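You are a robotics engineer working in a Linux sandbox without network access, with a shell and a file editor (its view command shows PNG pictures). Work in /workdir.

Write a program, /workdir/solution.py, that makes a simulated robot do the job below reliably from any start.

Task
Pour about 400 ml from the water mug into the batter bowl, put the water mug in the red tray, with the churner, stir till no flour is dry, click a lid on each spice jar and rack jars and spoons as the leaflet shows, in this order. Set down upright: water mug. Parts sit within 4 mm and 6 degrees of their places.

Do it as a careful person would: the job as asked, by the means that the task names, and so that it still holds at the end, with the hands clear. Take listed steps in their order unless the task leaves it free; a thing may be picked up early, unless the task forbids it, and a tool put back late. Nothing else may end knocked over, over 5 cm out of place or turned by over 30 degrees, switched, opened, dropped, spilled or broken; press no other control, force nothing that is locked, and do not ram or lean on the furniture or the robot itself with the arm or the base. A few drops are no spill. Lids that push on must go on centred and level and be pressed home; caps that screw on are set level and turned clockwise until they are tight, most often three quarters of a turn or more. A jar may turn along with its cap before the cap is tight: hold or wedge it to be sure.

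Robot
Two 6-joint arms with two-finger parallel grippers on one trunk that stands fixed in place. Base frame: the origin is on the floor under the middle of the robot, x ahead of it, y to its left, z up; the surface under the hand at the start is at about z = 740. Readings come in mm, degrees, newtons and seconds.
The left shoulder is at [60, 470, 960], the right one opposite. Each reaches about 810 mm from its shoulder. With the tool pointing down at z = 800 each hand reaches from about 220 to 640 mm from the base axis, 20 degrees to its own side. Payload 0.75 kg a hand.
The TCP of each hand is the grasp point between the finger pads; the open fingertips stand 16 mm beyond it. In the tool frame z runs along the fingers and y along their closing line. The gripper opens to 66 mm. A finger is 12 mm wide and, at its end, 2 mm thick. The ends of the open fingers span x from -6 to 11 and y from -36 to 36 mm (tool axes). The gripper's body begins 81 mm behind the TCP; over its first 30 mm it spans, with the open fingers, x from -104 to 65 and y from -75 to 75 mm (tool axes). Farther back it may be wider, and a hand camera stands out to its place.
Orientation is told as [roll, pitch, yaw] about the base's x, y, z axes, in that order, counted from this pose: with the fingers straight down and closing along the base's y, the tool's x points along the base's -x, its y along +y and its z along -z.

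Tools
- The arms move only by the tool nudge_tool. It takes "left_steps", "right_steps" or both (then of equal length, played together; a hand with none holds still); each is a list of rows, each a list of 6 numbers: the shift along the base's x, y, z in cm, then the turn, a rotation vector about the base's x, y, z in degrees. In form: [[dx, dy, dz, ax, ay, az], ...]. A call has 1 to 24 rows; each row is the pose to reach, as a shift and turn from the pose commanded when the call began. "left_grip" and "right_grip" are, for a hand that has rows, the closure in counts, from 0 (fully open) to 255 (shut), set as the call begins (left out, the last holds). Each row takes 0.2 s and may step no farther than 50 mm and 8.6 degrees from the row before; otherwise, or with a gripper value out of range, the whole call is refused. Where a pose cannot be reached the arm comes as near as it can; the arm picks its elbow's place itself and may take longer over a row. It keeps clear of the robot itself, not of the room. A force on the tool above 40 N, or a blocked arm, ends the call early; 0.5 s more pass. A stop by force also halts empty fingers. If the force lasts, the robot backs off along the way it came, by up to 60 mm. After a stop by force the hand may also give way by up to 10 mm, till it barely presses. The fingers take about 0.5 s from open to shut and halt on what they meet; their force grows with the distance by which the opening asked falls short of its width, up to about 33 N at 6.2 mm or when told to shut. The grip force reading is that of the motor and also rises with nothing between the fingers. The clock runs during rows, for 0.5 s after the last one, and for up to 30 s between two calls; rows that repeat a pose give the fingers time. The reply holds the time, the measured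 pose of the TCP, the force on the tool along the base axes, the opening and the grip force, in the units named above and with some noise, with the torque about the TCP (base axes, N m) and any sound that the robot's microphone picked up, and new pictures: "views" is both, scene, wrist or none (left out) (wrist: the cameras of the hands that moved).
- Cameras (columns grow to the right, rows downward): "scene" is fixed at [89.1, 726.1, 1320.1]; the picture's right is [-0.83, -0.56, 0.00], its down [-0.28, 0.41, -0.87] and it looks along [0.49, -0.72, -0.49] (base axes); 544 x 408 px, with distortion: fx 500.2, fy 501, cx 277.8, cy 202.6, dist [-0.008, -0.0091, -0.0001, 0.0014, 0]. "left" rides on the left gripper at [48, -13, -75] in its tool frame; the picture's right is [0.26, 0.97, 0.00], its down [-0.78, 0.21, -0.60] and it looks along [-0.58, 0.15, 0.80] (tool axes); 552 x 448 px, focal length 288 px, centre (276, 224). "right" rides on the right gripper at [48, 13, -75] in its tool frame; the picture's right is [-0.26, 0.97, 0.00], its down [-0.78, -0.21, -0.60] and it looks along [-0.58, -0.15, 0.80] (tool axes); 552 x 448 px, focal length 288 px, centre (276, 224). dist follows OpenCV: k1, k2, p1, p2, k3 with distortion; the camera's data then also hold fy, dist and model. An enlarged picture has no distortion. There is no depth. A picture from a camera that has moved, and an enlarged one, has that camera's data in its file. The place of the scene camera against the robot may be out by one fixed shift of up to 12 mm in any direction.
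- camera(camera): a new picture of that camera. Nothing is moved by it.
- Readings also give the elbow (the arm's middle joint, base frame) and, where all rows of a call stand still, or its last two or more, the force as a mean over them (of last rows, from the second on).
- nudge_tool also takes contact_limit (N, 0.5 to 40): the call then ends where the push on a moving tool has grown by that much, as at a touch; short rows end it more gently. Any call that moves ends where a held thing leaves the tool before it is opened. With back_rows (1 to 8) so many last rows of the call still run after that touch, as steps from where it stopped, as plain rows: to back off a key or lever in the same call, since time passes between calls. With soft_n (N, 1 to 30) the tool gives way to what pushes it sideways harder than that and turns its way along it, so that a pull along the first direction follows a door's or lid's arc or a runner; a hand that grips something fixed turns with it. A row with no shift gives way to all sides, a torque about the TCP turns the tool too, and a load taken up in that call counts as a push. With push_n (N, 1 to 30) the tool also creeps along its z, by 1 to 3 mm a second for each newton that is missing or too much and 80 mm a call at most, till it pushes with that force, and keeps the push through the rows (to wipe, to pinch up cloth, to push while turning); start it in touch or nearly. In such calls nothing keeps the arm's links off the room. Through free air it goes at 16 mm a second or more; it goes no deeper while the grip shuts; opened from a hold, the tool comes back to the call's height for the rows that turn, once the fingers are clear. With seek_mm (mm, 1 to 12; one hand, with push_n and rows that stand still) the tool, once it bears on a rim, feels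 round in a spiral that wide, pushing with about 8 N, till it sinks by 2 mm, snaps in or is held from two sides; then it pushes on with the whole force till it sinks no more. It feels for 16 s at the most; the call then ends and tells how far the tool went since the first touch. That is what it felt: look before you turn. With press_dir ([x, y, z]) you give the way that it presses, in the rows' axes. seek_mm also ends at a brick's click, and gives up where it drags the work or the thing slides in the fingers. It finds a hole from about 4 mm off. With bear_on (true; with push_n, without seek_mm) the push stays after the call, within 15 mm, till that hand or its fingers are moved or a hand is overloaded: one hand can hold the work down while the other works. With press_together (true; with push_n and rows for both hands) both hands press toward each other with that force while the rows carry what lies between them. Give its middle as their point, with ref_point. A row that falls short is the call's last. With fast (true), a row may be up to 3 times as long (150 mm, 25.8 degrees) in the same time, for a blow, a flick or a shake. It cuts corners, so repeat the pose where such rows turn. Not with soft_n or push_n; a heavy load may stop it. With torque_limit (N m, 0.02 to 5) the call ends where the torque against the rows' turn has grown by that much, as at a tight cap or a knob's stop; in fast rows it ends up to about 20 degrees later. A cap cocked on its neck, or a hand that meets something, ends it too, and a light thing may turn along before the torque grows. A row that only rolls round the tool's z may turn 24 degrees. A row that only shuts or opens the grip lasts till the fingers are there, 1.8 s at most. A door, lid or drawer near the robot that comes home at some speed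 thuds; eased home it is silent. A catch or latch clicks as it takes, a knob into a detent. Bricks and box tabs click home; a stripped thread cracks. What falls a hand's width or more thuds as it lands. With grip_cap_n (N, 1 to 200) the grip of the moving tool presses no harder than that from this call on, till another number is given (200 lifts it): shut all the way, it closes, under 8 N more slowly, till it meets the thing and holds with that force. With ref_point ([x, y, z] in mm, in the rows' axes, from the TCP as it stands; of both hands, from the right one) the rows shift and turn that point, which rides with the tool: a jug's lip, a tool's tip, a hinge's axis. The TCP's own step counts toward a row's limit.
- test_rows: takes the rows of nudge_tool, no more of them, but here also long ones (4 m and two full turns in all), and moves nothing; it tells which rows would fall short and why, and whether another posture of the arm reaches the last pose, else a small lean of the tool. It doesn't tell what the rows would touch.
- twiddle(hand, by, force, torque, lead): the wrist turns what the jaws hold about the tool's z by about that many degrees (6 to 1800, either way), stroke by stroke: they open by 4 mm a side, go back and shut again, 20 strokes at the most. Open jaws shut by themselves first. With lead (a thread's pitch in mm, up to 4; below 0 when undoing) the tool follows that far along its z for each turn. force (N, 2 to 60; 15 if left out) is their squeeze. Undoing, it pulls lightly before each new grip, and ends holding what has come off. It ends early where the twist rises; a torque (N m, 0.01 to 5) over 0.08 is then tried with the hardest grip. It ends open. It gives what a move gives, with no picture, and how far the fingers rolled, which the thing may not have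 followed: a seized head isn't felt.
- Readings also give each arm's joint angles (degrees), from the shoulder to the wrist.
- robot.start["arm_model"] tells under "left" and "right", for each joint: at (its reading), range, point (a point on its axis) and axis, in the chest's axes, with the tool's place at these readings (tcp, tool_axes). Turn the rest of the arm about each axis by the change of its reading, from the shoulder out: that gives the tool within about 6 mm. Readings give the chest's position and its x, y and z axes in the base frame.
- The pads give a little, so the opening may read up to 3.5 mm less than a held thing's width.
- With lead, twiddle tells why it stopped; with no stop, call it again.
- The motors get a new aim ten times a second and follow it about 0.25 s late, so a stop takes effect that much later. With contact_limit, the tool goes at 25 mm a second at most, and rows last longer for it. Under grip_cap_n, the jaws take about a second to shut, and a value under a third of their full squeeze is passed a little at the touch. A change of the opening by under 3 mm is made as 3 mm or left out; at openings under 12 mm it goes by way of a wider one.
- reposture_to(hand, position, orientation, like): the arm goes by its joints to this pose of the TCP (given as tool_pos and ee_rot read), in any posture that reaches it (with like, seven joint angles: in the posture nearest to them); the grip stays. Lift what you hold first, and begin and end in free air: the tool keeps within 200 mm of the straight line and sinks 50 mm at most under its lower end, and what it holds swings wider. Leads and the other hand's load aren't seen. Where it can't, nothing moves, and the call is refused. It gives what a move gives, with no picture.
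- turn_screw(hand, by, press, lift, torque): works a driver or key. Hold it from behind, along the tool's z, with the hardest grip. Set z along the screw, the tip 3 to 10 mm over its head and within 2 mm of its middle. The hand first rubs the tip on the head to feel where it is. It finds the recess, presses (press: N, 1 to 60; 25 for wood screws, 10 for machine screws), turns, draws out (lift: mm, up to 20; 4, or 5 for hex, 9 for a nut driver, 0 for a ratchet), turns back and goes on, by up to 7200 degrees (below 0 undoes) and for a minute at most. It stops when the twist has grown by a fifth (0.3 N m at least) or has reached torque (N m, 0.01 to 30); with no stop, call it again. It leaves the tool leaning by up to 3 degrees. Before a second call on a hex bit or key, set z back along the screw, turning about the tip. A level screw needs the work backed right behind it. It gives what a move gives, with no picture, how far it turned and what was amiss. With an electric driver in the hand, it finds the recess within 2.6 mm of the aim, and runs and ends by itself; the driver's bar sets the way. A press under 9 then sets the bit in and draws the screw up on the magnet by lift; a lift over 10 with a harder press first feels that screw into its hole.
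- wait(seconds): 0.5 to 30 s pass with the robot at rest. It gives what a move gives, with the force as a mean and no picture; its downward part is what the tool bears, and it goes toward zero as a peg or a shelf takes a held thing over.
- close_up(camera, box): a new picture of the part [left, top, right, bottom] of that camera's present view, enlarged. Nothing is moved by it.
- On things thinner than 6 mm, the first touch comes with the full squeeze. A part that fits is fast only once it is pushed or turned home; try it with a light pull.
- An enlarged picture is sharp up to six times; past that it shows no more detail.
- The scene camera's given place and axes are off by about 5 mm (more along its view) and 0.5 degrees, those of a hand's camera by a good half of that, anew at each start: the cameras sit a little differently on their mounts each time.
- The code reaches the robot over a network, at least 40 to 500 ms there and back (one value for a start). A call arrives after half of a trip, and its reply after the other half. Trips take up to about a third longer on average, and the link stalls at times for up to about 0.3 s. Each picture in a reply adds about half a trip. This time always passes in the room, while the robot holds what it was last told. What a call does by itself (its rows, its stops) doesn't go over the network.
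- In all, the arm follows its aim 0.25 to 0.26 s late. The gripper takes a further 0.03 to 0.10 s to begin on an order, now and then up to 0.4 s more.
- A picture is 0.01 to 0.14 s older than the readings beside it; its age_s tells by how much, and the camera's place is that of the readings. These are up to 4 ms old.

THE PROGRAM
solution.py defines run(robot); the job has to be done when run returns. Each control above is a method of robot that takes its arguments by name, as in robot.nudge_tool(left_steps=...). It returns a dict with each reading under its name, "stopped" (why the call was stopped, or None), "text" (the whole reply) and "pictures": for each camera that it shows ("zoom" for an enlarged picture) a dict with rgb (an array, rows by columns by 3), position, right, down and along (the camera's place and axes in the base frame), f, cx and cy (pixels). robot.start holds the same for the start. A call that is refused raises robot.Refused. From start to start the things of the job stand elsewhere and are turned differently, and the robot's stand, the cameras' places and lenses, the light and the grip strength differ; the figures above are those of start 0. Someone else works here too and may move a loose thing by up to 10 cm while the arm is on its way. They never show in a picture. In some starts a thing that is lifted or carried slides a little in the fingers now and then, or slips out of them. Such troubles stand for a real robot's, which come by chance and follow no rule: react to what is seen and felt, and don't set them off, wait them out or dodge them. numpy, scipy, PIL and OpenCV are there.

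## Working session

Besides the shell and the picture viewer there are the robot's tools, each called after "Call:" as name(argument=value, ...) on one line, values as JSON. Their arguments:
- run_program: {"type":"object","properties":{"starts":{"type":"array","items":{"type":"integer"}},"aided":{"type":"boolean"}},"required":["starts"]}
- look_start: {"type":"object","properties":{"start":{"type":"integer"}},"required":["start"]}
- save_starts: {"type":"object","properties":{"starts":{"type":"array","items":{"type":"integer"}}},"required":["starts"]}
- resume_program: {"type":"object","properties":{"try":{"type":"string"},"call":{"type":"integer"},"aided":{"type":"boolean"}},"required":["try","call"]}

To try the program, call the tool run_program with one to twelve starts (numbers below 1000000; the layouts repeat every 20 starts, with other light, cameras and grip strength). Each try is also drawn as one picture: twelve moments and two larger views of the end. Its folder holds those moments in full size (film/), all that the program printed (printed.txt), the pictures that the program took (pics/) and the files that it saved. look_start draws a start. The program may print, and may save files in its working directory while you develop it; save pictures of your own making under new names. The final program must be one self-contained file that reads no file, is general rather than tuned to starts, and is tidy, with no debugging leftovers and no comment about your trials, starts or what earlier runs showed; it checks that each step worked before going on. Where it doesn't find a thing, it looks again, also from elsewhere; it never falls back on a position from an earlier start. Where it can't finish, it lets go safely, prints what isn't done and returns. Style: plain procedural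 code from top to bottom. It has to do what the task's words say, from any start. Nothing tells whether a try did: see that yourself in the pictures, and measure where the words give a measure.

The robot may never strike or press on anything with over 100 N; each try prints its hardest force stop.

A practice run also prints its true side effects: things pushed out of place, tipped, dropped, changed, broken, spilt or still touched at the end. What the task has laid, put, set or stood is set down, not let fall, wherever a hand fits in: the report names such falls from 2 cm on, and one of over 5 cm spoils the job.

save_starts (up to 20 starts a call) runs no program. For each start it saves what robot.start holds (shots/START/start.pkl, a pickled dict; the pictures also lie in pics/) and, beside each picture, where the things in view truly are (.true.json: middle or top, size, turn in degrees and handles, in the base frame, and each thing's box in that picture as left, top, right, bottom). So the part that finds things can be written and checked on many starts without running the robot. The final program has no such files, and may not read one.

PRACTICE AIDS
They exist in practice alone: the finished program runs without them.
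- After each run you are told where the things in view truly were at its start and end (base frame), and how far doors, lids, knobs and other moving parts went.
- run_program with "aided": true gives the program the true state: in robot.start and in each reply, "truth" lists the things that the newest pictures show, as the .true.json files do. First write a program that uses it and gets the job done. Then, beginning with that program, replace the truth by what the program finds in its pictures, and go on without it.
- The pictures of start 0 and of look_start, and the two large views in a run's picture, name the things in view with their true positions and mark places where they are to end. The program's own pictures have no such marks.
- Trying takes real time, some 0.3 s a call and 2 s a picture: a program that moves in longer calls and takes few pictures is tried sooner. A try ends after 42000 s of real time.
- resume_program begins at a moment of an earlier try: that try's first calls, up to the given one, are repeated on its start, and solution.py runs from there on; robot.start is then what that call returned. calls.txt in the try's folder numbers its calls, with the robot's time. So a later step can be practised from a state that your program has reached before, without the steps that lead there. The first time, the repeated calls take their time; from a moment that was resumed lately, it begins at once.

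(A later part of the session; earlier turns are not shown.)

View /workdir/view/a.png

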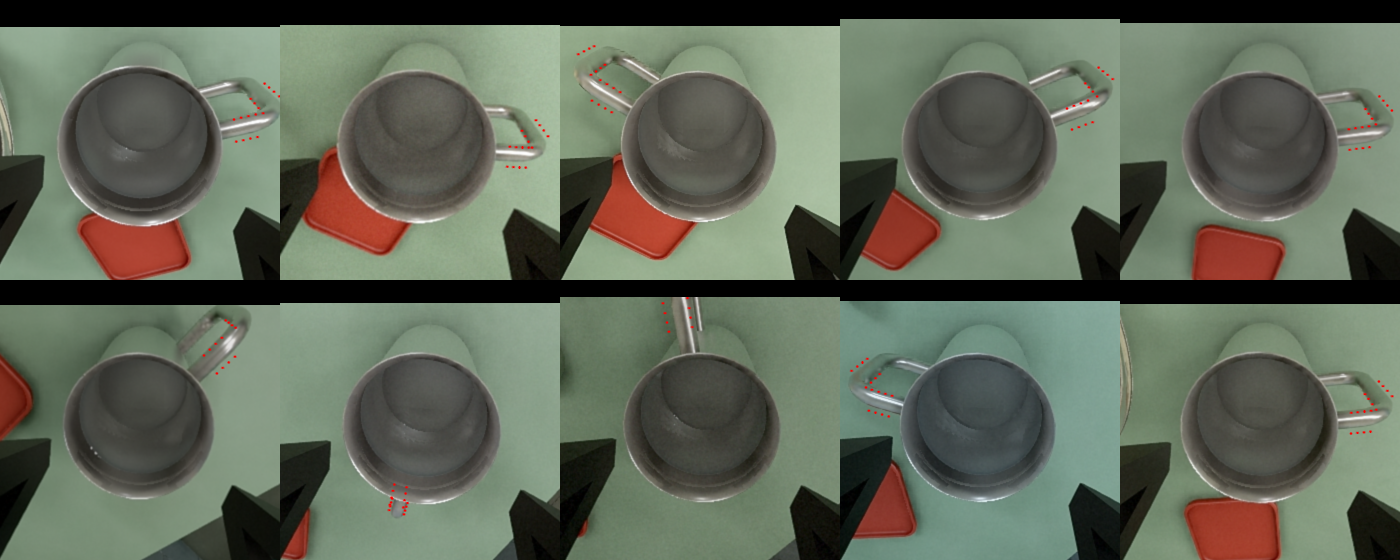

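```bash
cd /workdir; wc parts/*.py; ls runs | tail -20; ls exp tools
```

```text
   75   208  1752 parts/a_head.py
  263  1463 11403 parts/b_arm.py
  179  1056  8626 parts/c_view.py
  415  3011 21811 parts/d_things.py
   72   619  4846 parts/dbg.py
  312  1789 13873 parts/e_plan.py
  316  1915 14482 parts/f_hands.py
  240  1358 10722 parts/g_batter.py
  159   763  6277 parts/h_spices.py
   68   277  2497 parts/i_run.py
 2099 12459 96289 total
019_start7
019_start8
020_start1
020_start2
020_start3
020_start4
020_start5
020_start7
020_start8
020_start9
021_start30
021_start31
021_start32
021_start33
021_start34
021_start35
021_start36
021_start37
021_start38
021_start39
exp:
dry.py
e1.py
e10.py
e11.py
e12.py
e13.py
e14.py
e2.py
e20.py
e21.py
e3.py
e4.py
e5.py
e6.py
e7.py
e8.py
e9.py
kin.py
lib0.py
mot.py
mugx.py

tools:
calib.py
ed.py
edge.py
full.py
lay.py
log.sh
mk.sh
mont.py
off.py
pnp.py
replay.py
sheet.py
t2.py
tr.py
```

```bash
cd /workdir; cat parts/a_head.py parts/b_arm.py
```

```text
"""Pour, stir, close the spice jars and fill the rack.

Lengths are in mm and angles in degrees, in the robot's base frame.
"""
from itertools import islice, product
from types import SimpleNamespace as Record

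import cv2
import numpy as np
from scipy.spatial.transform import Rotation

TABLE = 740.0
UP = np.array([0.0, 0.0, 1.0])

state = Record()


class Trouble(Exception):
    """A step did not work out."""


# ---------------------------------------------------------------- geometry

def rot_z(angle):
    c, s = np.cos(np.radians(angle)), np.sin(np.radians(angle))
    return np.array([[c, -s, 0], [s, c, 0], [0, 0, 1]])


def rot_y(angle):
    c, s = np.cos(np.radians(angle)), np.sin(np.radians(angle))
    return np.array([[c, 0, s], [0, 1, 0], [-s, 0, c]])


def turn(vector):
    return Rotation.from_rotvec(vector, degrees=True).as_matrix()


def turn_vector(matrix):
    return Rotation.from_matrix(matrix).as_rotvec(degrees=True)


def heading(vector):
    return np.degrees(np.arctan2(vector[1], vector[0]))


def direction(angle):
    return rot_z(angle)[:, 0]


def wrap(angle, period=360):
    return (angle + period / 2) % period - period / 2


def length(vector):
    return np.linalg.norm(vector, axis=-1)


def unit(vector):
    return vector / np.maximum(length(vector), 1e-9)[..., None]


def at(place, height):
    """The point this high above the table over a place."""
    return np.array([place[0], place[1], TABLE + height])


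def apart(a, b):
    return float(np.hypot(a[0] - b[0], a[1] - b[1]))


def slopes(function, x, step):
    """A function's value and its Jacobian by finite differences."""
    value = function(x)
    return value, np.array([(function(x + d) - value) / step for d in np.eye(len(x)) * step]).T


# -------------------------------------------------------------- kinematics

SHOULDER = {'left': np.array([60.0, 470, 960]), 'right': np.array([60.0, -470, 960])}
SIDE = {'left': -1, 'right': 1}
OTHER = {'left': 'right', 'right': 'left'}
UPPER_ARM, ELBOW_BEND, FOREARM, HAND = 305.85, 11.227, 300.0, 199.8
JOINT_MIN = np.array([-170, -100, 19, -170, -100, -170])
JOINT_MAX = np.array([170, 67, 172, 170, 122, 170])
POINTING_DOWN = np.diag([-1.0, 1, -1])
FULL_GAP = 66.0


def tool_axes(azimuth, tilt=0, roll=0):
    """Tool axes: tilted from straight down toward the azimuth, then rolled about the fingers."""
    return rot_z(azimuth) @ rot_y(-tilt) @ POINTING_DOWN @ rot_z(roll)


def links(hand, q):
    """Elbow, wrist and tool axes of the nominal arm."""
    waist = rot_z(SIDE[hand] * q[0])
    elbow = SHOULDER[hand] + waist @ rot_y(q[1] + ELBOW_BEND)[:, 2] * UPPER_ARM
    forearm = waist @ rot_y(q[1] + q[2])
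    axes = forearm @ rot_z(SIDE[hand] * q[3]) @ rot_y(q[4]) @ rot_z(SIDE[hand] * q[5])
    return elbow, elbow + forearm[:, 2] * FOREARM, axes


def nominal_pose(hand, q):
    _, wrist, axes = links(hand, q)
    return wrist + axes[:, 2] * HAND, axes


def nominal_joints(hand, point, axes, near):
    """Elbow-up joint angles for a pose, with the wrist nearest to `near`."""
    side = SIDE[hand]
    wrist = point - axes[:, 2] * HAND - SHOULDER[hand]
    bend = np.arccos(np.clip((wrist @ wrist - UPPER_ARM ** 2 - FOREARM ** 2) / (2 * UPPER_ARM * FOREARM), -1, 1))
    lift = np.degrees(np.arctan2(np.hypot(wrist[0], wrist[1]), wrist[2])
                      - np.arctan2(FOREARM * np.sin(bend), UPPER_ARM + FOREARM * np.cos(bend)))
    bend = np.degrees(bend)
    m = (rot_z(heading(wrist)) @ rot_y(lift + bend)).T @ axes
    choices = [np.array([side * heading(wrist), lift - ELBOW_BEND, bend + ELBOW_BEND,
                         side * heading(s * m[:, 2]), s * np.degrees(np.arccos(np.clip(m[2, 2], -1, 1))),
                         side * heading([-s * m[2, 0], s * m[2, 1]])]) for s in (1, -1)]
    return min(choices, key=lambda q: abs(q[3] - near[3]))


def tool_pose(hand, q=None, errors=None):
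    """Where the tool truly is. The errors: joint offsets, shift and tilt of the arm's base."""
    arm = state.arms[hand]
    errors = arm.errors if errors is None else errors
    point, axes = nominal_pose(hand, (arm.q if q is None else q) + errors[:6])
    tilt = turn([errors[9], errors[10], 0])
    return SHOULDER[hand] + errors[6:9] + tilt @ (point - SHOULDER[hand]), tilt @ axes


def joints_for(hand, point, axes, near=np.zeros(6)):
    """The joint readings at which the tool truly has this pose."""
    errors = state.arms[hand].errors
    back = turn([errors[9], errors[10], 0]).T
    point = SHOULDER[hand] + back @ (point - SHOULDER[hand] - errors[6:9])
    return nominal_joints(hand, point, back @ axes, near) - errors[:6]


def within_limits(q):
    return bool(np.all(q > JOINT_MIN) and np.all(q < JOINT_MAX))


def azimuth_to(hand, place):
    return heading(np.asarray(place)[:2] - SHOULDER[hand][:2])


# ------------------------------------------------------------------ motion

JOINT_PLAY = np.array([0.15, 0.8, 0.35, 0.17, 0.3, 0.17])
JOINT_STIFFNESS = np.array([2.0, 5.5, 5.5, 1.5, 1.9, 1.0])  # N m per degree
JOINT_STILL = np.array([0.03, 0.08, 0.05, 0.07, 0.07, 0.2])


def sag(hand, q):
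    """How far the shoulder and elbow give under the arm's own weight."""
    elbow, wrist, axes = links(hand, q)
    e, w, t = [(p - SHOULDER[hand]) @ direction(SIDE[hand] * q[0]) / 1000
               for p in (elbow, wrist, wrist + 90 * axes[:, 2])]
    beyond_elbow = 7.8 * 0.55 * (w - e) + 7.4 * (t - e)
    return np.array([0, 0.15 * (beyond_elbow + (7.8 * 1.7 + 7.4) * e), 0.06 * beyond_elbow, 0, 0, 0])


def read_pose(reply, hand):
    axes = Rotation.from_euler('xyz', reply[hand + '_ee_rot'], degrees=True).as_matrix() @ POINTING_DOWN
    return np.array(reply[hand + '_tool_pos'], float), axes


def take_readings(reply):
    state.snaps += 'snap' in reply['text'].partition('heard')[2]
    for hand, arm in state.arms.items():
        arm.q = np.array(reply[hand + '_joint angles'], float)[[0, 1, 3, 4, 5, 6]]
        finer = nominal_joints(hand, *read_pose(reply, hand), arm.q)
        arm.q = np.where(abs(finer - arm.q) < 0.12, (finer + arm.q) / 2, arm.q)
        arm.gap = float(reply[hand + '_finger_gap'])
    return reply


def in_steps(poses):
    """The poses after the first, with more put in wherever a step is too long for one row."""
    steps = []
    for (point, axes), (next_point, next_axes) in zip(poses, poses[1:]):
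        spin = turn_vector(next_axes @ axes.T)
        count = int(max(length(next_point - point) / 47, length(spin) / 8.2)) + 1
        steps += [(point + t * (next_point - point), turn(t * spin) @ axes) for t in np.arange(1, count + 1) / count]
    return steps


def command(hand, aims, gap=None, **options):
    """Send joint aims as rows, and the opening of the fingers with them."""
    arm = state.arms[hand]
    poses = in_steps([arm.aim] + [nominal_pose(hand, q) for q in aims])
    if gap is not None:
        options[hand + '_grip'] = int(round(255 * (1 - np.clip(gap / FULL_GAP, 0, 1))))
    for first in range(0, len(poses), 24):
        (point, axes), part = arm.aim, poses[first:first + 24]
        options[hand + '_steps'] = [np.r_[(p - point) / 10, turn_vector(r @ axes.T)].tolist() for p, r in part]
        try:
            reply = take_readings(state.robot.nudge_tool(**options))
        except state.robot.Refused as refusal:
            raise Trouble('a move of the %s arm was refused: %s' % (hand, refusal))
        arm.aim = read_pose(reply, hand) if reply['stopped'] else part[-1]
        arm.aim_q = nominal_joints(hand, *arm.aim, arm.q)
        arm.adrift = arm.adrift or bool(reply['stopped']) or 'out of reach' in reply['text']
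        if reply['stopped']:
            break
    return reply


def fix_aim(hand, point, axes):
    """Rows count from the last commanded pose, which a stop leaves unsure: command a known one."""
    arm = state.arms[hand]
    angles = Rotation.from_matrix(axes @ POINTING_DOWN).as_euler('xyz', degrees=True)
    try:
        take_readings(state.robot.reposture_to(hand=hand, position=point.tolist(), orientation=angles.tolist(),
                                               like=np.insert(arm.q, 2, 0).tolist()))
    except state.robot.Refused:
        return
    arm.aim, arm.aim_q = (point, axes), nominal_joints(hand, point, axes, arm.q)
    arm.lag, arm.adrift = np.array([-JOINT_PLAY, JOINT_PLAY]), False


def follow(hand, path, in_touch=False, since=None):
    """Run through joint readings, leading each joint by the lag it shows in its direction of travel.

    That direction is judged from the present readings, or from `since` where a move is made in steps.
    """
    arm = state.arms[hand]
    for first in range(0, len(path), 23):
        start = anchor = arm.q if since is None else since
        aim, sense, aims = arm.aim_q, np.zeros(6), []
        for q in path[first:first + 23]:
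            moves = abs(q - anchor) > JOINT_STILL
            sense = np.where(moves, np.sign(q - anchor), sense)
            anchor = np.where(moves, q, anchor)
            lead = np.where(sense > 0, arm.lag[1], arm.lag[0]) - sag(hand, q)
            aim = np.where(sense != 0, q + lead, aim)
            aims.append(aim)
        reply = command(hand, aims + [aim])
        if reply['stopped']:
            raise Trouble('the %s arm was stopped: %s' % (hand, reply['stopped']))
        if not in_touch:
            miss = np.clip(q - arm.q, -0.8, 0.8) * (sense != 0)
            weight = np.where(abs(q - start) > 1, 0.5, 0.7)
            arm.lag += weight * miss * np.array([np.where(sense < 0, 1, 0.4), np.where(sense > 0, 1, 0.4)])
            play = np.clip((arm.lag[1] - arm.lag[0]) / 2, 0.6 * JOINT_PLAY, 1.6 * JOINT_PLAY)
            arm.lag = arm.lag.mean(0) + [-play, play]


def eased(count):
    t = np.arange(1, count + 1) / count
    return t * t * (3 - 2 * t)


def row_count(hand, path, speed):
    poses = [nominal_pose(hand, q) for q in path]
    way = sum(max(length(b[0] - a[0]) / 24, length(turn_vector(b[1] @ a[1].T)) / 4.2)
              for a, b in zip(poses, poses[1:]))
    return int(np.ceil(way / speed)) + 1


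def swing(hand, goal, speed=1.0):
    """Move evenly in joint space."""
    start = state.arms[hand].q
    count = row_count(hand, np.linspace(start, goal, 7), speed)
    follow(hand, [start + t * (goal - start) for t in eased(count)])


def joint_path(hand, poses, near):
    """Joint readings for a run of tool poses, each next to the one before."""
    path = [near]
    for point, axes in poses:
        path.append(joints_for(hand, point, axes, path[-1]))
    return path[1:]


def straight_path(hand, point, axes, shares):
    start, start_axes = tool_pose(hand)
    spin = turn_vector(axes @ start_axes.T)
    return joint_path(hand, [(start + t * (point - start), turn(t * spin) @ start_axes) for t in shares], state.arms[hand].q)


def slide(hand, point, axes, speed=1.0, in_touch=False):
    """Move the tool along a straight line, unless that would flip the wrist."""
    count = row_count(hand, straight_path(hand, point, axes, np.linspace(0, 1, 4)), speed)
    path = straight_path(hand, point, axes, eased(count))
    if abs(path[-1][3]) > 100:
        swing(hand, joints_for(hand, point, axes), speed)
    else:
        follow(hand, path, in_touch)


def step_to(hand, point, axes, in_touch=False, since=None):
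    follow(hand, [joints_for(hand, point, axes, state.arms[hand].q)], in_touch, since)


def settle(hand, point, axes, across, height, offset=np.zeros(3)):
    """Correct until a point of the tool, given by its offset, is where this pose puts it."""
    for _ in range(6):
        now, now_axes = tool_pose(hand)
        miss = now + now_axes @ offset - point - axes @ offset
        if length(miss[:2]) < across and abs(miss[2]) < height:
            return
        step_to(hand, point, axes)


def set_gap(hand, gap):
    """Work the fingers, the arm at rest. Gives the opening they come to."""
    arm = state.arms[hand]
    command(hand, [arm.aim_q] * 4, gap=gap)
    return arm.gap


def bear_down(hand, force, rest):
    """Push straight down at the TCP, by aiming each joint beyond the aim `rest` that it had at the touch."""
    arm = state.arms[hand]
    levers = slopes(lambda q: nominal_pose(hand, q)[0], arm.q, 0.01)[1]
    goal = rest + np.degrees(levers.T @ (-force * UP)) / 1000 / JOINT_STIFFNESS
    command(hand, [arm.aim_q + t * (goal - arm.aim_q) for t in (0.3, 0.6, 0.85, 1, 1, 1)])


def start_arms(robot):
    state.robot, state.snaps = robot, 0
    state.arms = {hand: Record(errors=np.zeros(17), lag=np.array([-JOINT_PLAY, JOINT_PLAY]), load=None, adrift=True,
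                               table_colour=np.array([-0.19, -0.13, 5.0])) for hand in SIDE}
    take_readings(robot.start)
    for hand, arm in state.arms.items():
        point, axes = read_pose(robot.start, hand)
        arm.lens = robot.start['pictures'][hand]
        arm.mount = (axes.T @ (arm.lens['position'] - point), axes.T @ camera_axes(arm.lens))
        arm.aim, arm.aim_q = (point, axes), arm.q
        fix_aim(hand, point + 10 * UP, POINTING_DOWN)


def camera_axes(picture):
    u, _, v = np.linalg.svd(np.c_[picture['right'], picture['down'], picture['along']])
    return u @ v
```

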